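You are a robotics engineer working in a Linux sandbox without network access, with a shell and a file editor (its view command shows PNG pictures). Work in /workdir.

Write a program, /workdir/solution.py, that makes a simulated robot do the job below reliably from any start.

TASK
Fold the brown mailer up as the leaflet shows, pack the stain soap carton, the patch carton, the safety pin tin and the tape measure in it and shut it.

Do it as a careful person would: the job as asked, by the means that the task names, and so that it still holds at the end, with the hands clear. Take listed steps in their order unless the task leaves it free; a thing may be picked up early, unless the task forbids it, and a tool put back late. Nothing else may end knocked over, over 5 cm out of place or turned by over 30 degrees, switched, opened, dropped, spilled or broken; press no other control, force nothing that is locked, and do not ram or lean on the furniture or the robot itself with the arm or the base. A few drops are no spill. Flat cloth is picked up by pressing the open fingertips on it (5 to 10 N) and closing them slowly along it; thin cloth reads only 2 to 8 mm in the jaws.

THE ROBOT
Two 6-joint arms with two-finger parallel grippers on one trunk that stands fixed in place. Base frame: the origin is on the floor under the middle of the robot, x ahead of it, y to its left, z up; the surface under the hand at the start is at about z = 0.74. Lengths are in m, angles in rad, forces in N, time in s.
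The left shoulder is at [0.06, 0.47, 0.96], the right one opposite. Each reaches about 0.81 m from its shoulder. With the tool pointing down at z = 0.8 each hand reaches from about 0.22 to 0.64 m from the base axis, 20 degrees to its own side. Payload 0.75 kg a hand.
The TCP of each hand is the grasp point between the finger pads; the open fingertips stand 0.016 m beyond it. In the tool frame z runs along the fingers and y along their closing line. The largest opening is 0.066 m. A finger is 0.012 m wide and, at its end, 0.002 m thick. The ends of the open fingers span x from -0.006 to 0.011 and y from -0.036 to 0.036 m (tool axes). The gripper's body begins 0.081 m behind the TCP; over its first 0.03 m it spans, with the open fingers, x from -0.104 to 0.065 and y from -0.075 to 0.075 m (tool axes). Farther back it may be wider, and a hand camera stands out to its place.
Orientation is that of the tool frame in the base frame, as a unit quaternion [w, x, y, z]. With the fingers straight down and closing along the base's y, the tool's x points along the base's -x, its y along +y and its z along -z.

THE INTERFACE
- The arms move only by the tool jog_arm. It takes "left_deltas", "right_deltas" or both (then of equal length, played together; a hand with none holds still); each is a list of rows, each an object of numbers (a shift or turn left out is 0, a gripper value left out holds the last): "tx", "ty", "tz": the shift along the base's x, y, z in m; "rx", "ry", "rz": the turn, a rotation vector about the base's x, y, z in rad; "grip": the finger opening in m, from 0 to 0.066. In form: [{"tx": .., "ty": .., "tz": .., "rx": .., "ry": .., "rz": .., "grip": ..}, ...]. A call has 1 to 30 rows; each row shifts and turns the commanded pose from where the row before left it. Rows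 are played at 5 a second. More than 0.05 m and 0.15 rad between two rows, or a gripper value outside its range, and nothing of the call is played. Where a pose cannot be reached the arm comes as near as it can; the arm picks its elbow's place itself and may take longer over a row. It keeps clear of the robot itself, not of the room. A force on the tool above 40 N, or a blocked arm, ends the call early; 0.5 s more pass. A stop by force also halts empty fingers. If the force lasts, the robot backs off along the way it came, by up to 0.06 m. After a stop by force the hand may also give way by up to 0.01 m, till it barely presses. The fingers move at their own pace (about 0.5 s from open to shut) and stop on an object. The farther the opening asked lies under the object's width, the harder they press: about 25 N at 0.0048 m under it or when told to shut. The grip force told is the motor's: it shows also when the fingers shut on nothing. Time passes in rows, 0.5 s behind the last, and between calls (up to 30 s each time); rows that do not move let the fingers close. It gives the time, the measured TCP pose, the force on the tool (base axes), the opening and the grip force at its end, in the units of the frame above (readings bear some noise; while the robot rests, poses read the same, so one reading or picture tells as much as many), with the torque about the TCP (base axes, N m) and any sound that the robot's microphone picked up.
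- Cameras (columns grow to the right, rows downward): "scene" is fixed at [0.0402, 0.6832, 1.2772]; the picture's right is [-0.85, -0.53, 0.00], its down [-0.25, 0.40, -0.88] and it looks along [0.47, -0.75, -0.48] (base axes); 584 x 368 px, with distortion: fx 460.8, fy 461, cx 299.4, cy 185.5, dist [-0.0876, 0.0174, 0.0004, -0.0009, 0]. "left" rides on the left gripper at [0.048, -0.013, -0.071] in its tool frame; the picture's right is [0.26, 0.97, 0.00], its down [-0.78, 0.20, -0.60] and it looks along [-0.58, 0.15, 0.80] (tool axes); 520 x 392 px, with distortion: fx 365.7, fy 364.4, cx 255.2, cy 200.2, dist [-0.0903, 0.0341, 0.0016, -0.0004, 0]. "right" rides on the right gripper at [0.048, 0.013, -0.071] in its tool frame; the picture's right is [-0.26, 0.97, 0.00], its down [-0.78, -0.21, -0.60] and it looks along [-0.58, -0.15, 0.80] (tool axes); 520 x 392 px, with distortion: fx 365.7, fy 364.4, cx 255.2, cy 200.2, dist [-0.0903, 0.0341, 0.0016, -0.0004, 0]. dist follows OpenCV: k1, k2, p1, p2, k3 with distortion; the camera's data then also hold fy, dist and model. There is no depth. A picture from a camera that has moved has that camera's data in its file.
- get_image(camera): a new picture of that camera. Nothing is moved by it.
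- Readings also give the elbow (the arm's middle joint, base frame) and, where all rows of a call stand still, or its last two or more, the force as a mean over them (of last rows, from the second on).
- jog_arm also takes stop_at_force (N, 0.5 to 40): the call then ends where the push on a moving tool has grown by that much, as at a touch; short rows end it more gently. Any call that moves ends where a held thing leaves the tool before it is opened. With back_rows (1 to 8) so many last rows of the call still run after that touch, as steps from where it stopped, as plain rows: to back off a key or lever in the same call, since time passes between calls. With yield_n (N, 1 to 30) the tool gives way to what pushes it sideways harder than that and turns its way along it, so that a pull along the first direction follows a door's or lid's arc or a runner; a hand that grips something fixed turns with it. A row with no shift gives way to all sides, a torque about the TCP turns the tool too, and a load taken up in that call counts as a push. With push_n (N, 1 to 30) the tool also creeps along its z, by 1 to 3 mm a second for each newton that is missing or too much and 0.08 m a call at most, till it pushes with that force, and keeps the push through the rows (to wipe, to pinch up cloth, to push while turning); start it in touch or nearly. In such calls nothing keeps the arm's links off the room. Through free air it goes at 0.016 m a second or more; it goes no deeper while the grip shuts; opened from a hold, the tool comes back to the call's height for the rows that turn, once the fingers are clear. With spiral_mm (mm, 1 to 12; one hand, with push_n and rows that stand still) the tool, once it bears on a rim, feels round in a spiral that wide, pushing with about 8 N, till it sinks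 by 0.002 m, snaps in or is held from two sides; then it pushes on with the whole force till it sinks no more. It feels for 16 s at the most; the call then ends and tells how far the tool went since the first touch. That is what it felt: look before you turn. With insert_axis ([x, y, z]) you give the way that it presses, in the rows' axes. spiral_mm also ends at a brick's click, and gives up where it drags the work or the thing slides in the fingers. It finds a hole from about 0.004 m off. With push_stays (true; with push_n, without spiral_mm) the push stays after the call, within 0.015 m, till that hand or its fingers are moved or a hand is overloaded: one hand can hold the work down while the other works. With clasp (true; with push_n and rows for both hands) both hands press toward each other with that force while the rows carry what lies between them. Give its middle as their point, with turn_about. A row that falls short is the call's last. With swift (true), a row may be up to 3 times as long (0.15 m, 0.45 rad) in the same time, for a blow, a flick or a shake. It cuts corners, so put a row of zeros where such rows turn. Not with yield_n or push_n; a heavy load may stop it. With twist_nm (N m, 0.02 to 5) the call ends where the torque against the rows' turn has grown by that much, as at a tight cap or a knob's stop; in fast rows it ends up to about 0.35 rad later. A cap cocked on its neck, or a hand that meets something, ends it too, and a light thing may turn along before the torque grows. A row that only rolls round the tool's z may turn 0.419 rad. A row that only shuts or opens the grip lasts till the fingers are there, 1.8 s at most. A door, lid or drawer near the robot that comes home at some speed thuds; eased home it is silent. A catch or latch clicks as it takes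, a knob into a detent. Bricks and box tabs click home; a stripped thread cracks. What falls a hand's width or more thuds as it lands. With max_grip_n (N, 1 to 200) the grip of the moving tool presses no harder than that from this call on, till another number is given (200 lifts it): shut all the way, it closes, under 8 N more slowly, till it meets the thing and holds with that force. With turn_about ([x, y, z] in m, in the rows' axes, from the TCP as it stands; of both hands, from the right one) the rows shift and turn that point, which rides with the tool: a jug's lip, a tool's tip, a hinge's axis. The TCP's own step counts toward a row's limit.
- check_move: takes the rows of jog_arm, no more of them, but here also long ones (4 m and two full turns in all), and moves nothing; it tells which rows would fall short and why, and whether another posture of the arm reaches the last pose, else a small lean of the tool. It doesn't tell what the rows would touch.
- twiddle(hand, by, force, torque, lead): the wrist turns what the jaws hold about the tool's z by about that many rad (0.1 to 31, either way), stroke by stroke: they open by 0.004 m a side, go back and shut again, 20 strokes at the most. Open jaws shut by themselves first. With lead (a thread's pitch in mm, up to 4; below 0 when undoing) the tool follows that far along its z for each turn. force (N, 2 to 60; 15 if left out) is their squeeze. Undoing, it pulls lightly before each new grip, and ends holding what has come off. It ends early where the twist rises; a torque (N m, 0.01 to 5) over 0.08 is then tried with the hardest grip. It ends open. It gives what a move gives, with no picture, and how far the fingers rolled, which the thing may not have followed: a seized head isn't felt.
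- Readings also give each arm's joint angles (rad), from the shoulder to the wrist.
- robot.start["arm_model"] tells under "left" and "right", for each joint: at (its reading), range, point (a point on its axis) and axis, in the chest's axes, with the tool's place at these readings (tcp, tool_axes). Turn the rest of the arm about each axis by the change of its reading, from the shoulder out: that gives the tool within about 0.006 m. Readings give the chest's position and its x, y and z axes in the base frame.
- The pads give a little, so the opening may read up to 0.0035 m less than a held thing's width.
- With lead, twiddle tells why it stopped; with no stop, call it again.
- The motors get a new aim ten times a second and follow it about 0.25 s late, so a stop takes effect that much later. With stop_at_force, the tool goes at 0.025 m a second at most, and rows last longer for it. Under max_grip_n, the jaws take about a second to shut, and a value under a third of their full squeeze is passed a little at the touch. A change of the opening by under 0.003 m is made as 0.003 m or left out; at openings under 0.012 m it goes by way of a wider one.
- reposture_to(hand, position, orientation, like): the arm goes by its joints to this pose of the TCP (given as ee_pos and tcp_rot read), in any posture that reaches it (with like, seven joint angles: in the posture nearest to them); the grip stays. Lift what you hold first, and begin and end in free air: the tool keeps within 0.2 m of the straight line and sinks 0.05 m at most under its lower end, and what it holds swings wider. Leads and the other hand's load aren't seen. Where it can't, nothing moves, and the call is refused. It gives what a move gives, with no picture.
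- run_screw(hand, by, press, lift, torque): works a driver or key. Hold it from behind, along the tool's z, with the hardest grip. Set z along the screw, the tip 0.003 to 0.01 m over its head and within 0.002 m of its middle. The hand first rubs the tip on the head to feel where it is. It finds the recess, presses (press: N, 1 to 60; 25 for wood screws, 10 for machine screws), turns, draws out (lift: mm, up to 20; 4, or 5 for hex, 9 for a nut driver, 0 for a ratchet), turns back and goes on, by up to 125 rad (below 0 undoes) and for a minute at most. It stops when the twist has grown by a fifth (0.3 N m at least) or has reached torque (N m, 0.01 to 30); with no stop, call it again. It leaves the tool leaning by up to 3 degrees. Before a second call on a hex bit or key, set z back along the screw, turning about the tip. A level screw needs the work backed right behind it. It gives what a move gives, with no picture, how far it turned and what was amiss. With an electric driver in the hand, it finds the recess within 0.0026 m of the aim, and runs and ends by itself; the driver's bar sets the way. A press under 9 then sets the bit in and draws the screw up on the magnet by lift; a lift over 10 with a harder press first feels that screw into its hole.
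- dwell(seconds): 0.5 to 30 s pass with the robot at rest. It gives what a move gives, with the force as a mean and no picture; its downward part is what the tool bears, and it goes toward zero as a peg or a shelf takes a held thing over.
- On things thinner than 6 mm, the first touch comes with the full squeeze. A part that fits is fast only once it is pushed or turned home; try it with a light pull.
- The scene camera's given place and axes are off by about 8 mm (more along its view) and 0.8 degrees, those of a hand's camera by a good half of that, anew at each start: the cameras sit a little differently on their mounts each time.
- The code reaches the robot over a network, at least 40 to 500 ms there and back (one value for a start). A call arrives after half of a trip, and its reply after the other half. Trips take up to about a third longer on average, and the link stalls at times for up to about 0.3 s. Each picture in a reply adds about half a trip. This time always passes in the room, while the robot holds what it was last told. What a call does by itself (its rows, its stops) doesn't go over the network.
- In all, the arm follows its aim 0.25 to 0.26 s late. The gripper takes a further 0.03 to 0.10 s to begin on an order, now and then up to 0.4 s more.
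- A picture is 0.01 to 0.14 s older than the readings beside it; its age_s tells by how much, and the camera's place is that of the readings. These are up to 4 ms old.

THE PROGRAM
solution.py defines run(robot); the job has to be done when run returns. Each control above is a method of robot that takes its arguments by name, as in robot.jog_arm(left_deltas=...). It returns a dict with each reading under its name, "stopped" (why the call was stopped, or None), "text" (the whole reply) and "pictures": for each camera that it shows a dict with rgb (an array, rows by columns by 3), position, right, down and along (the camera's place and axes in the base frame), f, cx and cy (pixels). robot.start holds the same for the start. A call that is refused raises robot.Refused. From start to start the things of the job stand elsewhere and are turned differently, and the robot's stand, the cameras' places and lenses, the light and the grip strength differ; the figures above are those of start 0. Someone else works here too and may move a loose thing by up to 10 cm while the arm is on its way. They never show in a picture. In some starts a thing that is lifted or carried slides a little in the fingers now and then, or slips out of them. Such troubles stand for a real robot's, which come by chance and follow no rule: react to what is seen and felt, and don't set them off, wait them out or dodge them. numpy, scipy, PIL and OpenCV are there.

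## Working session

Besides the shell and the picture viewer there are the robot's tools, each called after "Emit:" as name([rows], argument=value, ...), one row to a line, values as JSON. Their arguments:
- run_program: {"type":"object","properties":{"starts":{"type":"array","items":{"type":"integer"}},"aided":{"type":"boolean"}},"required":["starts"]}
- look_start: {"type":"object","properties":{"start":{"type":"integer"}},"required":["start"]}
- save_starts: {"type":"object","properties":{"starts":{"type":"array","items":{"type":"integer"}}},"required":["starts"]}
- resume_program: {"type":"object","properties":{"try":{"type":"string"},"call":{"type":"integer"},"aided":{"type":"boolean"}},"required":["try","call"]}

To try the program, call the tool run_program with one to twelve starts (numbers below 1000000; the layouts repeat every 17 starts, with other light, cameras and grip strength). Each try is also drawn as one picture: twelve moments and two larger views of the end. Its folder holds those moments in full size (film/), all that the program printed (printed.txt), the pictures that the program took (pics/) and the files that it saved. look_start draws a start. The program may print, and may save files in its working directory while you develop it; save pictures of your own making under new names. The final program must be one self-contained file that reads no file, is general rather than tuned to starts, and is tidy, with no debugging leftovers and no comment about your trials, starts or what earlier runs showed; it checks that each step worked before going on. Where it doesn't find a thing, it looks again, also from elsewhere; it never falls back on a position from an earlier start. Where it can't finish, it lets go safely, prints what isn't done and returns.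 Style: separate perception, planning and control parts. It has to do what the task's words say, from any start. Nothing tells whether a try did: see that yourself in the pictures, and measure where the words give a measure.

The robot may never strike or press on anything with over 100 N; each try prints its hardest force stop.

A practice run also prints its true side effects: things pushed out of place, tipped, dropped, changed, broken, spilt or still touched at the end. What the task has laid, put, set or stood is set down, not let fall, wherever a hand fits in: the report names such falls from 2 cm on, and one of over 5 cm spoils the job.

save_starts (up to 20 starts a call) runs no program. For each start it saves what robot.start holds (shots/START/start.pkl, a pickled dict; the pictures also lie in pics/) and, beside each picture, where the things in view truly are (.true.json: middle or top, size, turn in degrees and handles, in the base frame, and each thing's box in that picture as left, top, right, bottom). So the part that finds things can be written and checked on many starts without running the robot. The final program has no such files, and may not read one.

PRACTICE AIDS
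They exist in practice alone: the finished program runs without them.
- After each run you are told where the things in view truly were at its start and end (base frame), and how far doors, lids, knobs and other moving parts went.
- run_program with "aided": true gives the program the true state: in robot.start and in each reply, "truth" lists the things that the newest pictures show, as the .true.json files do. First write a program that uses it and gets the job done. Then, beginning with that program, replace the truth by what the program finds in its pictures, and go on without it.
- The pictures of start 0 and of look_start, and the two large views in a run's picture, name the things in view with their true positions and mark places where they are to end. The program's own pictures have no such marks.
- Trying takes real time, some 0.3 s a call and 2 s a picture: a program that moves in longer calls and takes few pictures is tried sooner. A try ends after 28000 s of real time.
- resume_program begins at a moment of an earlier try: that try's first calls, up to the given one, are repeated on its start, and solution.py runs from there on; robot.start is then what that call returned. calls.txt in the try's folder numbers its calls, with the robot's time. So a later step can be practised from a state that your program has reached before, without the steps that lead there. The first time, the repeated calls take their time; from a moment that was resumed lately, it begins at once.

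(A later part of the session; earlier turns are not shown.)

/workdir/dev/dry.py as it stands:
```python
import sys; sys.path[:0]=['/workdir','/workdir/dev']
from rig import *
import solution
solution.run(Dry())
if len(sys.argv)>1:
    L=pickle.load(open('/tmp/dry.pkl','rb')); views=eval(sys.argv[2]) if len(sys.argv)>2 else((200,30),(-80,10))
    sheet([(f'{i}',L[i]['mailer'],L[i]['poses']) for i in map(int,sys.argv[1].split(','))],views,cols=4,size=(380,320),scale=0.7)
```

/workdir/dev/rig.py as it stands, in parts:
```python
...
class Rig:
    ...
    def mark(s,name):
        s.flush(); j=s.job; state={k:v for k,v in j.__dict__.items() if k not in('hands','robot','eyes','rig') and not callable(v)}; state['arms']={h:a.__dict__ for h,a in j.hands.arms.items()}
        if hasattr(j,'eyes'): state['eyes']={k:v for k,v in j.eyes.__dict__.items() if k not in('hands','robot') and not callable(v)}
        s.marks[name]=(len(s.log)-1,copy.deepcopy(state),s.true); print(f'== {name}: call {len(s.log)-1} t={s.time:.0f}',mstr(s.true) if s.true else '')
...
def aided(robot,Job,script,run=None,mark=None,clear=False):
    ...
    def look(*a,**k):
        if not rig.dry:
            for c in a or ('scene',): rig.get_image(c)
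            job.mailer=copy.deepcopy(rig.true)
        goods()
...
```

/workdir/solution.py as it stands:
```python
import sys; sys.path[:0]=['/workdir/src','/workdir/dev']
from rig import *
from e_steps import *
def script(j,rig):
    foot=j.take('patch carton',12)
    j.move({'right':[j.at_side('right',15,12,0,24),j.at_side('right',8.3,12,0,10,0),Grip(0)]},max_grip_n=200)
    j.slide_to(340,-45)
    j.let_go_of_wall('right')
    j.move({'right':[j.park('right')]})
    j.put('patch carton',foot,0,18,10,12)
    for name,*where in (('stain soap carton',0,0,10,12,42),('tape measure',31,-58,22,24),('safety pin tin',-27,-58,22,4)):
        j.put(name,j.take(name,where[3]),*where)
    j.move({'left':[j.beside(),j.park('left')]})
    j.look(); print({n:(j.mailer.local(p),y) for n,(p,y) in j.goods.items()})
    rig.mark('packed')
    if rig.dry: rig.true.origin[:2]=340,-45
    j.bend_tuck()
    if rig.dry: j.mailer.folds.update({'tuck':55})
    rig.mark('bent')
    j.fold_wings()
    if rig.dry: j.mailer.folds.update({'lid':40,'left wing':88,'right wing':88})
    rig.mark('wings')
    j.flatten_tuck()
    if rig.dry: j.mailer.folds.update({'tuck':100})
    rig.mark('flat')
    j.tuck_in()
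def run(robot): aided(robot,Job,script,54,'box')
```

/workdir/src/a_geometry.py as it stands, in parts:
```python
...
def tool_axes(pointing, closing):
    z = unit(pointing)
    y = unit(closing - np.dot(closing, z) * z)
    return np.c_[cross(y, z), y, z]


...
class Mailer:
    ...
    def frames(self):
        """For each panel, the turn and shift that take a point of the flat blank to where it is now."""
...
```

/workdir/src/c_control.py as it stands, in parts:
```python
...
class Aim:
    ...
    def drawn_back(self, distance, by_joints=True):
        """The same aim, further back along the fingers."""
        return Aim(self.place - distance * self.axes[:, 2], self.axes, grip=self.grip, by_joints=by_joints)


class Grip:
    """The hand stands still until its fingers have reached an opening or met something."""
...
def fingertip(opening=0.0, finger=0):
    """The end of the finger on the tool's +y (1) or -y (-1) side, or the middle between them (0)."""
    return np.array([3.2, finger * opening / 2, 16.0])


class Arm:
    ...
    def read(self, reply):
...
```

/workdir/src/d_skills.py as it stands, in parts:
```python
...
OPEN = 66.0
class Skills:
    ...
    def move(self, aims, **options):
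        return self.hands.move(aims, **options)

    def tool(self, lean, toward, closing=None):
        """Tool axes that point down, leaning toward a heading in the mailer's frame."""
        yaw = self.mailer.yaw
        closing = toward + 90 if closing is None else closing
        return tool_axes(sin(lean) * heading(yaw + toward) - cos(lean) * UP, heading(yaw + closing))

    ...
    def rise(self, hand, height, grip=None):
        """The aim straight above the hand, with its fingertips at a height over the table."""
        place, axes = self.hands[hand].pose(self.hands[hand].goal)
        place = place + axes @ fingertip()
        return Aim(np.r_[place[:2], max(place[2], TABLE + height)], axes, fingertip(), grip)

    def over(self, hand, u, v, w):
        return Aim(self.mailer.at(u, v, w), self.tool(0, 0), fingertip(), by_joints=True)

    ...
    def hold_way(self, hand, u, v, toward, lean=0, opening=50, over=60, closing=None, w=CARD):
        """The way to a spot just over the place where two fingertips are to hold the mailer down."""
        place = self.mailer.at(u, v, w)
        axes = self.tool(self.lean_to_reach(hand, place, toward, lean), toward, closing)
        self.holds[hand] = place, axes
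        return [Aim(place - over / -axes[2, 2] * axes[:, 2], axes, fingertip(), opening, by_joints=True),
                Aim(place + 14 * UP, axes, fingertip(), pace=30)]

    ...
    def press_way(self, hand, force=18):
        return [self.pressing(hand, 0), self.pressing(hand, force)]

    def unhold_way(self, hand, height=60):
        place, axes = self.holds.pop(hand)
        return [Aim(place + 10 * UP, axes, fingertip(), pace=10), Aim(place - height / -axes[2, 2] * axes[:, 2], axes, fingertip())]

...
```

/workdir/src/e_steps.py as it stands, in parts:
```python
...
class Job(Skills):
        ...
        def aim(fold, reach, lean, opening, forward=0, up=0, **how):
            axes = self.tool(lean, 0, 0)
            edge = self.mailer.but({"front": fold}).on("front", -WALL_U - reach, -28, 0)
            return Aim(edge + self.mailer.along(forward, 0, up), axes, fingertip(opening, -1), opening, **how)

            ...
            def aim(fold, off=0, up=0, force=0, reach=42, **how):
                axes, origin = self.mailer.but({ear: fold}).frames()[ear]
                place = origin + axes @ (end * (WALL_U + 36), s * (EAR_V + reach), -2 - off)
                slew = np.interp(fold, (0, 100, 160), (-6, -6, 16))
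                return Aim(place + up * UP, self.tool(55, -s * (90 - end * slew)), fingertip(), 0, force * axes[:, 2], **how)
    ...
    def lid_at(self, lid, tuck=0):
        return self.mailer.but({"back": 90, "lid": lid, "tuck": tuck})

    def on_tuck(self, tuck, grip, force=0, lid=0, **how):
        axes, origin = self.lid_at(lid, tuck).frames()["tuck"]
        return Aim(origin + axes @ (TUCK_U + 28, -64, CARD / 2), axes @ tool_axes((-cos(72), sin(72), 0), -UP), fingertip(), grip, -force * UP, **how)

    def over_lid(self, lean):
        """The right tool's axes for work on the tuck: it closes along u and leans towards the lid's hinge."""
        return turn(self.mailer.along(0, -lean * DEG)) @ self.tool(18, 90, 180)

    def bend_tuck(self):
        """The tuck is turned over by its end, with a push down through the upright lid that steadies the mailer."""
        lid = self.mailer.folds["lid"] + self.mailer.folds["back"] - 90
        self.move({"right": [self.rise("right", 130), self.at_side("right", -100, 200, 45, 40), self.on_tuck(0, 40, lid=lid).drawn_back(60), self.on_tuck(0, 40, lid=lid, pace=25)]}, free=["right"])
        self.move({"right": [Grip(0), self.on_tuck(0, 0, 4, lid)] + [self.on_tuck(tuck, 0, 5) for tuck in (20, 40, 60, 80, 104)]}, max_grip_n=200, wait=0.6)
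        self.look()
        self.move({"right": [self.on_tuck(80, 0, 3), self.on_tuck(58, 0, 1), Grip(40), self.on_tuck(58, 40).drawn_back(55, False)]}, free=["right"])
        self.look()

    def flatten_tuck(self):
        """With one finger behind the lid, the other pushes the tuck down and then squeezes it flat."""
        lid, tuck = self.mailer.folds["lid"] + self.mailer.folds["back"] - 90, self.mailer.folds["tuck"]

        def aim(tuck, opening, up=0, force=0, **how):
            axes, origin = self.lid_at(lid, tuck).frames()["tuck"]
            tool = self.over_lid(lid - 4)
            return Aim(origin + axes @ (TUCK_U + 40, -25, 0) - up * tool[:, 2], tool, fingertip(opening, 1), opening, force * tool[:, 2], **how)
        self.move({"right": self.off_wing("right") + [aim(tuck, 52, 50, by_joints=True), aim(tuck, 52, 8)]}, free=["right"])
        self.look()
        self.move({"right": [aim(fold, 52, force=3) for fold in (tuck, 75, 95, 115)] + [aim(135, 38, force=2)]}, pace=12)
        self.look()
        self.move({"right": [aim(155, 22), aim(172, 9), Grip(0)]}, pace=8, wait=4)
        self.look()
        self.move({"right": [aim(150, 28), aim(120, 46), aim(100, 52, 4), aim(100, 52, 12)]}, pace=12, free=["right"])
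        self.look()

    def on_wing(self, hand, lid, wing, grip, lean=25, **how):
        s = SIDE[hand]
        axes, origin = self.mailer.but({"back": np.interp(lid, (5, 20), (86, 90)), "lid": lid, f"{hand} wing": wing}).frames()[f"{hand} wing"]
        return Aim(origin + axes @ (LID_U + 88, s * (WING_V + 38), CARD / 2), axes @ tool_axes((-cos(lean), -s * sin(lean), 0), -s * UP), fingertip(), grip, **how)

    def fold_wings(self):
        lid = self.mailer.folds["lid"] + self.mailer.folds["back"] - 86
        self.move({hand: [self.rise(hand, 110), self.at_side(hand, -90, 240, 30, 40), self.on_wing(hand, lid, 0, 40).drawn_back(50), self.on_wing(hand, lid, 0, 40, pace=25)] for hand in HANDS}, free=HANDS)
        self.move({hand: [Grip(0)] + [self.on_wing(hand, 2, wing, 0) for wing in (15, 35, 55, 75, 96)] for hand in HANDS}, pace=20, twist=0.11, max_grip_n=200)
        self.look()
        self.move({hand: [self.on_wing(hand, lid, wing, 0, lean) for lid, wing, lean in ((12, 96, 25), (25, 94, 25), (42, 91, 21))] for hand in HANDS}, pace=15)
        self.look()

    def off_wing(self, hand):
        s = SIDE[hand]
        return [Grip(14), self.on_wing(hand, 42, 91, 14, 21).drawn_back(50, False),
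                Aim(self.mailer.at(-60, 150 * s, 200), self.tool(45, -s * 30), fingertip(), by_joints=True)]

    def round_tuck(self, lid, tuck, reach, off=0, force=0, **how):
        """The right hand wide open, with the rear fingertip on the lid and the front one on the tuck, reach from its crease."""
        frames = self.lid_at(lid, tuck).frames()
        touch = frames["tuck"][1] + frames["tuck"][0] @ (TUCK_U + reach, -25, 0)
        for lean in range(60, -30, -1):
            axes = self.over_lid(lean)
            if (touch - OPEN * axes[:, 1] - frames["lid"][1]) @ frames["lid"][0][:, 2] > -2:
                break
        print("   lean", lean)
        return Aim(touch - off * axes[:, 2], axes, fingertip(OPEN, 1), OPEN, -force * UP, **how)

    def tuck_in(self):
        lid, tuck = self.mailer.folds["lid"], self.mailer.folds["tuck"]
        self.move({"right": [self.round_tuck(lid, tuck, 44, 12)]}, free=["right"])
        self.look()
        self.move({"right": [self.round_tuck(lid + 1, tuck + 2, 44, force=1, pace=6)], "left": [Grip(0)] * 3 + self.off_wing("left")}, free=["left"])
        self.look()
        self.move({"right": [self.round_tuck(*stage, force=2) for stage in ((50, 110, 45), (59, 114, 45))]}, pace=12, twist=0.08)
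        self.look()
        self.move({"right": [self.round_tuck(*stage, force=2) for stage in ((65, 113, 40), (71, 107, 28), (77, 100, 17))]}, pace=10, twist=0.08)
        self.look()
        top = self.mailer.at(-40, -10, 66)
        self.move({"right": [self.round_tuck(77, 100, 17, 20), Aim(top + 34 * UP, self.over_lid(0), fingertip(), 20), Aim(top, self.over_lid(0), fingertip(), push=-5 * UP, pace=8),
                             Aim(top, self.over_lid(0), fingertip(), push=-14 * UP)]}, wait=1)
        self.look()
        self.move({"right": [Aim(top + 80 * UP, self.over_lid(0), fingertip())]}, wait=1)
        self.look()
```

```bash
cd /workdir && python3 - <<'E'
s=open('src/e_steps.py').read()
s=s.replace("grip, lean=25, **how","grip, lean=22, **how").replace("(LID_U + 88, s * (WING_V + 38), CARD / 2)","(LID_U + 92, s * (WING_V + 33), CARD / 2)")
s=s.replace("((12, 96, 25), (25, 94, 25), (42, 91, 21))","((12, 96, 22), (25, 94, 22), (44, 91, 18))").replace("self.on_wing(hand, 42, 91, 14, 21)","self.on_wing(hand, 44, 91, 14, 18)")
s=s.replace("Aim(self.mailer.at(-60, 150 * s, 200), self.tool(45, -s * 30), fingertip(), by_joints=True)]","Aim(self.mailer.at(-50, 160 * s, 180), self.tool(55, -s * 55), fingertip(), by_joints=True)]")
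a=s.index('    def on_tuck('); b=s.index('    def over_lid(')
s=s[:a]+'''    def on_tuck(self, lid, tuck, grip, **how):
        axes, origin = self.lid_at(lid, tuck).frames()["tuck"]
        return Aim(origin + axes @ (TUCK_U + 29, -72, CARD / 2), axes @ tool_axes((-cos(76), sin(76), 0), -UP), fingertip(), grip, **how)

'''+s[b:]
a=s.index('    def bend_tuck('); b=s.index('    def flatten_tuck(')
s=s[:a]+'''    def bend_tuck(self):
        """The right hand takes the tuck by its end, the left one holds the mailer down, and the tuck is turned over."""
        lid = self.mailer.folds["lid"]
        self.move({"right": self.off_wing("right") + [self.on_tuck(lid, 0, 44).drawn_back(60), self.on_tuck(lid, 0, 44).drawn_back(28, False)]}, free=["right"])
        self.look()
        self.move({"right": [self.on_tuck(lid, 0, 44, pace=15), Grip(0)]}, max_grip_n=200)
        self.move({"left": self.off_wing("left") + self.hold_way("left", -22, 98, -90, 36, OPEN, closing=180, w=68)}, free=["left"])
        self.move({"left": self.press_way("left", 20)})
        self.look()
        self.move({"right": [self.on_tuck(*folds, 0) for folds in ((50, 5), (60, 15), (56, 40), (50, 65), (45, 85), (42, 97))]}, pace=15, wait=1.6)
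        self.look()
        self.move({"right": [self.on_tuck(42, 75, 0), self.on_tuck(42, 56, 0), Grip(30), self.on_tuck(42, 56, 30).drawn_back(50, False)]}, free=["right"])
        self.look()

'''+s[b:]
s=s.replace('''self.off_wing("right") + [aim(tuck, 52, 50, by_joints=True), aim(tuck, 52, 8)]''','''[self.rise("right", 230), aim(tuck, 52, 50, by_joints=True), aim(tuck, 52, 8)]''')
s=s.replace('''force=1, pace=6)], "left": [Grip(0)] * 3 + self.off_wing("left")}, free=["left"])''','''force=1, pace=6)]})''')
s=s.replace('''self.move({"right": [Aim(top + 80 * UP, self.over_lid(0), fingertip())]}, wait=1)''','''self.move({"right": [Aim(top + 80 * UP, self.over_lid(0), fingertip())], "left": self.unhold_way("left")}, wait=1)''')
s=s.replace("(TUCK_U + 40, -25, 0)","(TUCK_U + 40, -5, 0)").replace("(TUCK_U + reach, -25, 0)","(TUCK_U + reach, -5, 0)")
open('src/e_steps.py','w').write(s)
s=open('solution.py').read()
a=s.index("    j.bend_tuck()")
s=s[:a]+'''    j.fold_wings()
    if rig.dry: j.mailer.folds.update({'lid':40,'left wing':88,'right wing':88})
    rig.mark('wings')
    j.bend_tuck()
    if rig.dry: j.mailer.folds.update({'tuck':55})
    rig.mark('bent')
    j.flatten_tuck()
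    if rig.dry: j.mailer.folds.update({'tuck':100})
    rig.mark('flat')
    j.tuck_in()
def run(robot): aided(robot,Job,script,54,'box')
'''
open('solution.py','w').write(s)
E
python3 dev/dry.py | cut -c1-250 | tail -32
```

```text
150 fold_wings L 65,125,156 o40 | R 65,-125,156 o40 |   
151 fold_wings L 41,89,157 o0 | R 41,-89,157 o0 |  l.fing-1~lw:-4@3 r.fing+1~rw:-3@3 r.fing-1~rw:-6@5 l.fing+1~lw:-6@6 
152 fold_wings L -21,91,108 o0 | R -21,-91,108 o0 |   
== wings: call 152 t=88 @340,-45,-0.1 F=89 B=89 L=4 lfe=90 lbe=90 lo=90 lt=81 li=59 rfe=90 rbe=90 ro=90 rt=80 ri=99 rw=-1
153 bend_tuck R -40,-99,191 o14 | L=40 lw=88 rw=88 l.fing+1~lw:-3@0 r.cam~beam:10@6 r.fing+1~beam:-7@11 r.fing-1~beam:-6@14 
154 bend_tuck R -40,-99,191 o44 |  l.fing+1~lw:-3@0 
155 bend_tuck R -36,-72,186 o0 |  l.fing+1~lw:-3@0 r.fing+1~T:-3@2 
156 bend_tuck L -22,98,82 o66 |  r.fing+1~T:-4@0 l.fing-1~T:-8@6 l.fing+1~T:-6@5 
157 bend_tuck L -22,98,82 o66 |  r.fing+1~T:-4@0 
158 bend_tuck L -22,98,68 o66 |  r.fing+1~T:-4@0 
159 bend_tuck R -40,-72,139 o0 |  r.cam~beam:11@8 r.wrist~beam:12@8 
160 bend_tuck R -61,-121,155 o30 |   
== bent: call 160 t=124 @340,-45,-0.1 F=89 B=89 L=4 lfe=90 lbe=90 lo=90 lt=81 li=59 rfe=90 rbe=90 ro=90 rt=80 ri=99 rw=-1
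161 flatten_tu R -38,-7,185 o52 | T=55 r.fing-1~beam:5@18 
162 flatten_tu R -5,-5,137 o38 |  r.fing+1~T:-12@7 
163 flatten_tu R 8,-5,133 o0 |  r.fing+1~T:-12@1 r.cam~T:3@2 
164 flatten_tu R -28,-9,160 o52 |  r.fing+1~T:-12@0 
== flat: call 164 t=142 @340,-45,-0.1 F=89 B=89 L=4 lfe=90 lbe=90 lo=90 lt=81 li=59 rfe=90 rbe=90 ro=90 rt=80 ri=99 rw=-1
   lean -5
165 tuck_in R -13,-9,140 o66 | T=100  
   lean -4
166 tuck_in R -14,-5,126 o66 |   
   lean 4
   lean 12
167 tuck_in R -20,-5,94 o66 |  r.fing-1~L:-8@3 r.fing+1~T:-4@0 r.cam~L:-4@2 r.cam~T:-6@3 r.cam~rw:3@3 
   lean 13
   lean 8
   lean 5
168 tuck_in R -30,-5,80 o66 |  r.fing-1~L:-11@3 r.cam~L:-1@3 r.cam~T:-11@3 r.cam~rw:-1@3 r.rail~L:-0@3 r.body~L:-0@3 r.rail~T:-0@3 r.body~T:-0@3 
   lean 5
169 tuck_in R -40,-10,66 o20 |  r.fing-1~L:-14@1 r.cam~L:-1@0 r.cam~T:-11@7 r.cam~rw:-5@7 r.fing-1~T:-14@1 r.rail~L:-12@6 r.body~L:-12@6 r.rail~T:-12@6 r.body~T:-12@7 
170 tuck_in L -22,142,128 o66 | R -40,-10,146 o20 |  r.fing-1~L:-14@0 r.cam~L:2@0 r.fing-1~T:-14@0 r.cam~T:-5@0 r.cam~rw:0@0 
```

```bash
cd /workdir && ls && wc -l src/*.py dev/*.py solution.py && cat solution.py
```

```text
dev
pics
runs
shots
solution.py
src
start0
  178 src/a_geometry.py
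  180 src/c_control.py
  108 src/d_skills.py
  308 src/e_steps.py
   18 dev/beam.py
   66 dev/blank.py
   19 dev/bundle.py
   31 dev/calfit.py
   24 dev/calfit2.py
   37 dev/calfit3.py
   92 dev/ctl.py
    7 dev/dry.py
    9 dev/ex.py
   42 dev/fing.py
   35 dev/geo.py
   17 dev/give.py
   25 dev/grip.py
   18 dev/ident.py
   15 dev/ident2.py
   23 dev/kin.py
  119 dev/lib.py
   14 dev/mont.py
   21 dev/proj0.py
   16 dev/rect.py
   24 dev/rect2.py
   97 dev/rig.py
   19 dev/tips.py
  108 dev/view.py
   27 solution.py
 1697 total
import sys; sys.path[:0]=['/workdir/src','/workdir/dev']
from rig import *
from e_steps import *
def script(j,rig):
    foot=j.take('patch carton',12)
    j.move({'right':[j.at_side('right',15,12,0,24),j.at_side('right',8.3,12,0,10,0),Grip(0)]},max_grip_n=200)
    j.slide_to(340,-45)
    j.let_go_of_wall('right')
    j.move({'right':[j.park('right')]})
    j.put('patch carton',foot,0,18,10,12)
    for name,*where in (('stain soap carton',0,0,10,12,42),('tape measure',31,-58,22,24),('safety pin tin',-27,-58,22,4)):
        j.put(name,j.take(name,where[3]),*where)
    j.move({'left':[j.beside(),j.park('left')]})
    j.look(); print({n:(j.mailer.local(p),y) for n,(p,y) in j.goods.items()})
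    rig.mark('packed')
    if rig.dry: rig.true.origin[:2]=340,-45
    j.fold_wings()
    if rig.dry: j.mailer.folds.update({'lid':40,'left wing':88,'right wing':88})
    rig.mark('wings')
    j.bend_tuck()
    if rig.dry: j.mailer.folds.update({'tuck':55})
    rig.mark('bent')
    j.flatten_tuck()
    if rig.dry: j.mailer.folds.update({'tuck':100})
    rig.mark('flat')
    j.tuck_in()
def run(robot): aided(robot,Job,script,54,'box')
```

```bash
cd /workdir && cat src/a_geometry.py src/c_control.py
```

```text
"""Folds the brown mailer, packs the four goods into it and shuts it."""
import cv2
import numpy as np
from scipy.spatial.transform import Rotation

# =====================================================================================================
# Geometry: the arms and the mailer. Lengths are in mm, the mailer's angles in degrees.
# =====================================================================================================

DEG = np.pi / 180
TABLE = 740.0
UP = np.array([0.0, 0.0, 1.0])
HANDS = ("left", "right")
SIDE = {"left": 1, "right": -1}
OTHER = {"left": "right", "right": "left"}


def sin(degrees):
    return np.sin(degrees * DEG)


def cos(degrees):
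    return np.cos(degrees * DEG)


def unit(vector):
    vector = np.asarray(vector, float)
    return vector / np.linalg.norm(vector)


def cross(a, b):
    return np.array([a[1] * b[2] - a[2] * b[1], a[2] * b[0] - a[0] * b[2], a[0] * b[1] - a[1] * b[0]])


def turn(vector):
    """The rotation matrix of a rotation vector (rad)."""
    return cv2.Rodrigues(np.asarray(vector, float))[0]


def turn_of(matrix):
    return Rotation.from_matrix(matrix).as_rotvec()


def heading(degrees):
    return np.array([cos(degrees), sin(degrees), 0.0])


def bearing(vector):
    return np.arctan2(vector[1], vector[0]) / DEG


def tool_axes(pointing, closing):
    z = unit(pointing)
    y = unit(closing - np.dot(closing, z) * z)
    return np.c_[cross(y, z), y, z]


class Chain:
    """Kinematics of one arm."""
    UPPER, FORE, HAND = np.array([59.55, 0.0, 300.0]), 300.0, 199.7
    RANGE = np.array([[-3.05, 3.05], [-1.81, 1.22], [0.04, 3.10], [-3.05, 3.05], [-1.83, 2.19], [-3.05, 3.05]])
    FLANGE = np.array([[0.0, 0, 1], [0, 1, 0], [-1, 0, 0]])

    def __init__(self, hand):
        self.sign = -SIDE[hand]
        self.shoulder = np.array([60.0, 470.0 * SIDE[hand], 960.0])

    def links(self, q):
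        """The TCP, the tool's axes, and each joint's axis and a point on it."""
        s = self.sign
        waist = turn([0, 0, s * q[0]])
        elbow = self.shoulder + waist @ turn([0, q[1], 0]) @ self.UPPER
        fore = waist @ turn([0, q[1] + q[2] - np.pi / 2, 0])
        wrist = elbow + self.FORE * fore[:, 0]
        rolled = fore @ turn([s * q[3], 0, 0])
        bent = rolled @ turn([0, q[4], 0])
        axes = np.array([s * UP, waist[:, 1], waist[:, 1], s * fore[:, 0], rolled[:, 1], s * bent[:, 0]])
        points = np.array([self.shoulder, self.shoulder, elbow, wrist, wrist, wrist])
        return wrist + self.HAND * bent[:, 0], bent @ turn([s * q[5], 0, 0]) @ self.FLANGE, axes, points

    def pose(self, q):
        return self.links(q)[:2]

    def joints(self, place, axes):
        """The joint angles for a pose, or None where it is out of reach."""
        wrist = place - self.HAND * axes[:, 2] - self.shoulder
        upper, offset = np.linalg.norm(self.UPPER), np.arctan2(self.UPPER[0], self.UPPER[2])
        bend = (wrist @ wrist - upper ** 2 - self.FORE ** 2) / (2 * upper * self.FORE)
        if abs(bend) > 1:
            return None
        bend, waist = np.arccos(bend), np.arctan2(wrist[1], wrist[0])
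        lift = np.arctan2(np.hypot(*wrist[:2]), wrist[2])
        lift -= np.arctan2(self.FORE * np.sin(bend), upper + self.FORE * np.cos(bend))
        m = (turn([0, 0, waist]) @ turn([0, lift + bend - np.pi / 2, 0])).T @ axes @ self.FLANGE.T
        q = np.array([self.sign * waist, lift - offset, bend + offset, self.sign * np.arctan2(m[1, 0], -m[2, 0]),
                      np.arccos(np.clip(m[0, 0], -1, 1)), self.sign * np.arctan2(m[0, 1], m[0, 2])])
        return q if np.all((q > self.RANGE[:, 0]) & (q < self.RANGE[:, 1])) else None


CARD = 3.0
WALL_U, WALL_HEIGHT = 66.5, 62.8
LID_U, TUCK_U = 129.3, 259.3
EAR_V, OUTER_V, TOP_V, INNER_V, WING_V = 100.0, 103.3, 166.3, 173.1, 92.0


def mailer_panels():
    """name: (parent, a point of the crease, the crease's axis, the outline), all in the flat blank's frame:
    u towards the lid, v to the left, w up. Parents come before their children."""
    def both(half):
        return half + [(u, -v) for u, v in half[::-1]]

    panels = {
        "base": (None, (0, 0), (0, 0), both([(-WALL_U, OUTER_V), (WALL_U, OUTER_V)])),
        "front": ("base", (-WALL_U, 0), (0, 1),
                  both([(-118.3, 0.1), (-121.5, 7.8), (-LID_U, 11), (-LID_U, EAR_V), (-WALL_U, EAR_V)])),
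        "back": ("base", (WALL_U, 0), (0, -1), both([(WALL_U, EAR_V), (LID_U, EAR_V)])),
        "lid": ("back", (LID_U, 0), (0, -1), both([(LID_U, WING_V), (TUCK_U, WING_V)])),
        "tuck": ("lid", (TUCK_U, 0), (0, -1),
                 both([(TUCK_U, 87.3), (294.8, 87.3), (304.9, 84.4), (312.6, 76.5), (315.3, 66.5)])),
    }
    ear = [(69, EAR_V), (69, 158), (71, 160.8), (111, 160.8), (124.4, 136.3), (127, EAR_V)]
    tabs = [(u, v) for a, b in ((-45, -24), (24, 45)) for u, v in ((a, 232.4), (a + 1, 234.2), (b - 1, 234.2), (b, 232.4))]
    flaps = {
        "front ear": ("front", EAR_V, [(-u, v) for u, v in ear[::-1]]),
        "back ear": ("back", EAR_V, ear),
        "outer": ("base", OUTER_V, [(-67, OUTER_V), (-67, TOP_V), (67, TOP_V), (67, OUTER_V)]),
        "top": ("{} outer", TOP_V, [(-63.3, TOP_V), (-63, INNER_V), (63, INNER_V), (63.3, TOP_V)]),
        "inner": ("{} top", INNER_V, [(-63, INNER_V), (-60.3, 232.4), *tabs, (60.3, 232.4), (63, INNER_V)]),
        "wing": ("lid", WING_V, [(131.7, WING_V), (133.1, 102.7), (141.2, 115.5), (150.9, 124.4), (161.2, 132.4),
                                 (186.6, 147), (235.3, 147), (253.7, WING_V)]),
    }
    for side, s in SIDE.items():
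        for name, (parent, crease, outline) in flaps.items():
            panels[f"{side} {name}"] = (parent.format(side), (0, s * crease), (s, 0), [(u, s * v) for u, v in outline[::s]])
    return {name: (parent, np.array([*point, CARD / 2]), np.array([*axis, 0.0]), np.array(outline, float))
            for name, (parent, point, axis, outline) in panels.items()}


PANELS = mailer_panels()
CREASES = list(PANELS)[1:]


class Mailer:
    """Where the mailer is on the table and how far each of its creases is folded."""

    def __init__(self, x, y, yaw, folds=None):
        self.origin, self.yaw = np.array([x, y, TABLE], float), float(yaw)
        self.folds = {name: 0.0 for name in CREASES} | (folds or {})

    def but(self, folds):
        return Mailer(*self.origin[:2], self.yaw, self.folds | folds)

    @property
    def axes(self):
        return turn(UP * self.yaw * DEG)

    def at(self, u, v, w=0.0):
        return self.origin + self.axes @ (u, v, w)

    def along(self, u, v, w=0.0):
        return self.axes @ (u, v, w)

    def local(self, place):
        return (place - self.origin) @ self.axes

    def frames(self):
        """For each panel, the turn and shift that take a point of the flat blank to where it is now."""
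        frames = {"base": (self.axes, self.origin)}
        for name in CREASES:
            parent, point, axis, _ = PANELS[name]
            axes, origin = frames[parent]
            folded = axes @ turn(axis * self.folds[name] * DEG)
            frames[name] = (folded, origin + axes @ point - folded @ point)
        return frames

    def on(self, panel, u, v, w=CARD / 2):
        axes, origin = self.frames()[panel]
        return origin + axes @ (u, v, w)
from a_geometry import *


# =====================================================================================================
# Control: soft, sagging joints are steered by a model of their give and friction.
# =====================================================================================================

STILL = {"tx": 0.0}


class Trouble(Exception):
    """A step could not be done."""


class Aim:
    """A pose for a hand: a point of its fingers (in tool axes) at a place, with the force that it is to exert."""

    def __init__(self, place, axes, tip=(0, 0, 0), grip=None, push=(0, 0, 0), pace=None, twist=None, by_joints=False, leaning=False):
        self.place, self.axes, self.tip = place - axes @ tip, axes, np.asarray(tip, float)
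        self.grip, self.push = grip, np.asarray(push, float)
        self.pace, self.twist, self.by_joints, self.leaning = pace, twist, by_joints, leaning

    def drawn_back(self, distance, by_joints=True):
        """The same aim, further back along the fingers."""
        return Aim(self.place - distance * self.axes[:, 2], self.axes, grip=self.grip, by_joints=by_joints)


class Grip:
    """The hand stands still until its fingers have reached an opening or met something."""

    def __init__(self, opening):
        self.opening = opening


def fingertip(opening=0.0, finger=0):
    """The end of the finger on the tool's +y (1) or -y (-1) side, or the middle between them (0)."""
    return np.array([3.2, finger * opening / 2, 16.0])


class Arm:
    SAG = np.array([0.0027, 0.0027, 0.0033, 0.0135, 0.0072, 0.0135])
    GIVE = np.array([0.009, 0.0042, 0.0048, 0.035, 0.013, 0.035])
    FRICTION = np.array([0.0051, 0.0012, 0.004, 0.0022, 0.002, 0.005])
    FRICTION_PER_LOAD = np.array([0, 0.0015, 0.0008, 0.0015, 0.0015, 0])

    def __init__(self, hand, reply):
        self.hand, self.chain = hand, Chain(hand)
        self.errors = np.zeros(18)
        self.read(reply)
        self.anchor()

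    def read(self, reply):
        w, x, y, z = reply[self.hand + "_tcp_rot"]
        self.q = np.array(reply[self.hand + "_joint angles"])[[0, 1, 3, 4, 5, 6]]
        solved = self.chain.joints(1000 * np.array(reply[self.hand + "_ee_pos"]), Rotation.from_quat([x, y, z, w]).as_matrix())
        if solved is not None and np.abs(solved - self.q).max() < 0.01:
            self.q = (self.q + solved) / 2
        self.force = np.array(reply.get(self.hand + "_mean force", reply[self.hand + "_wrist_force"]))
        self.moment = np.array(reply[self.hand + "_moment"])
        self.opening, self.squeeze = 1000 * reply[self.hand + "_opening"], reply[self.hand + "_grasp_force"]

    def anchor(self):
        """Starts afresh from the measured pose, as the robot does after a stop."""
        self.slip, self.goal, self.push, self.settled = np.zeros(6), self.q.copy(), np.zeros(3), 0
        self.command = self.chain.pose(self.servo(self.q))

    def load(self, q):
        """The joint torques (N m) from the arm's weight."""
        _, tool, axes, points = self.chain.links(q)
        shoulder, elbow, wrist = points[0], points[2], points[3]
        masses = ((0.79, shoulder + 0.69 * (elbow - shoulder), 2), (0.32, elbow + 0.35 * (wrist - elbow), 3),
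                  (0.41, elbow + 0.84 * (wrist - elbow), 4), (0.12, wrist + 46 * tool[:, 2], 5),
                  (0.6, wrist + 110 * tool[:, 2] - 15 * tool[:, 0], 6))
        moments = np.zeros((6, 3))
        for mass, centre, joints in masses:
            moments[:joints, :2] += 9.81 * mass * (centre - points[:joints])[:, 1::-1] * (-1, 1)
        return (moments * axes).sum(1) / 1000

    def servo(self, q, push=np.zeros(3), tip=np.zeros(3)):
        """The joint angles to ask for, so that the arm stands at q and pushes with a point of its fingers."""
        place, tool, axes, points = self.chain.links(q)
        load, effort = self.load(q), (np.cross(place + tool @ tip - points, push) * axes).sum(1) / 1000
        friction = self.slip * (self.FRICTION + self.FRICTION_PER_LOAD * np.abs(load - effort))
        return q - self.SAG * load + self.GIVE * effort + friction

    def pose(self, q=None, errors=None):
        """The true pose of the TCP. errors: joint offsets, shift and turn of the arm's foot, and the joints' flex."""
        q, errors = self.q if q is None else q, self.errors if errors is None else errors
        place, axes = self.chain.pose(q + errors[:6] + errors[12:18] * self.load(q))
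        foot = turn(errors[9:12])
        return self.chain.shoulder + errors[6:9] + foot @ (place - self.chain.shoulder), foot @ axes

    def where(self, tip):
        place, axes = self.pose()
        return place + axes @ tip

    def readings_for(self, place, axes):
        foot = turn(self.errors[9:12])
        q = self.chain.joints(self.chain.shoulder + (place - self.errors[6:9] - self.chain.shoulder) @ foot, foot.T @ axes)
        if q is None:
            raise Trouble(f"the {self.hand} hand cannot reach {np.round(place)}")
        q = q - self.errors[:6]
        return q - self.errors[12:18] * self.load(q)

    def steps(self, aim, pace, twist):
        """How many rows it takes to reach an aim, at pace mm and twist rad a row at most."""
        if isinstance(aim, Grip):
            return 1
        place, axes = self.pose(self.goal)
        joints = np.abs(self.readings_for(aim.place, aim.axes) - self.goal).max() if aim.by_joints else 0
        count = max(np.linalg.norm(aim.place - place) / (aim.pace or pace), np.linalg.norm(aim.push - self.push) / 6,
                    max(np.linalg.norm(turn_of(aim.axes @ axes.T)), joints) / (aim.twist or twist), 1)
        return int(np.ceil(count - 0.02))

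    def rows(self, aim, count):
        """The rows of jog_arm that lead to an aim."""
        if isinstance(aim, Grip):
            return self.rows_to(*self.command, aim.opening) + [STILL] * (count - 1)
        first, last, push, rows = self.goal, self.readings_for(aim.place, aim.axes), self.push, []
        place, axes = self.pose(first)
        shift, swing = aim.place - place, turn_of(aim.axes @ axes.T)
        for share in np.arange(1, count + 1) / count:
            if aim.by_joints:
                q = first + share * (last - first)
            else:
                q = self.readings_for(place + share * shift, turn(share * swing) @ axes)
            if not aim.leaning:
                self.slip = np.clip(self.slip + (q - self.goal) / 0.002, -1, 1)
            self.goal, self.push = q, push + share * (aim.push - push)
            rows += self.rows_to(*self.chain.pose(self.servo(q, self.push, aim.tip)), aim.grip)
        return rows

    def rows_to(self, place, axes, grip):
        step = np.r_[(place - self.command[0]) / 1000, turn_of(axes @ self.command[1].T)]
        count = int(max(np.linalg.norm(step[:3]) / 0.0495, np.linalg.norm(step[3:]) / 0.149)) + 1
        row = dict(zip(("tx", "ty", "tz", "rx", "ry", "rz"), (step / count).round(8).tolist()))
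        if grip is not None:
            row["grip"] = float(grip) / 1000
        self.command = place, axes
        return [row] * count

    def settle(self):
        """In free air the readings tell where the robot's commanded pose really is."""
        self.settled += 1
        gain = max(1 / self.settled, 0.3)
        (place, axes), (seen_place, seen_axes) = self.command, self.chain.pose(self.servo(self.q))
        self.command = place + gain * (seen_place - place), axes @ turn(gain * turn_of(axes.T @ seen_axes))


class Hands:
    def __init__(self, robot):
        self.robot = robot
        self.arms = {hand: Arm(hand, robot.start) for hand in HANDS}

    def __getitem__(self, hand):
        return self.arms[hand]

    def move(self, aims, pace=45, twist=0.14, wait=0.0, free=(), together=False, **options):
        """Leads each hand in aims through its list, in step with the other if together. free names the hands
        that end in free air. Gives the text of the replies."""
        rows = {hand: [] for hand in aims}
        for stage in range(max(map(len, aims.values()))):
            counts = {hand: self.arms[hand].steps(way[stage], pace, twist) for hand, way in aims.items() if stage < len(way)}
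            for hand, count in counts.items():
                rows[hand] += self.arms[hand].rows(aims[hand][stage], max(counts.values()) if together else count)
        length = max(map(len, rows.values())) + round(5 * wait)
        rows = {hand: some + [STILL] * (length - len(some)) for hand, some in rows.items()}
        heard = ""
        for first in range(0, length, 30):
            reply = self.robot.jog_arm(**{hand + "_deltas": some[first:first + 30] for hand, some in rows.items()}, **options)
            heard += reply["text"]
            for arm in self.arms.values():
                arm.read(reply)
            if reply["stopped"]:
                for arm in self.arms.values():
                    arm.anchor()
                raise Trouble(reply["stopped"])
        for hand in free:
            self.arms[hand].settle()
        return heard
```

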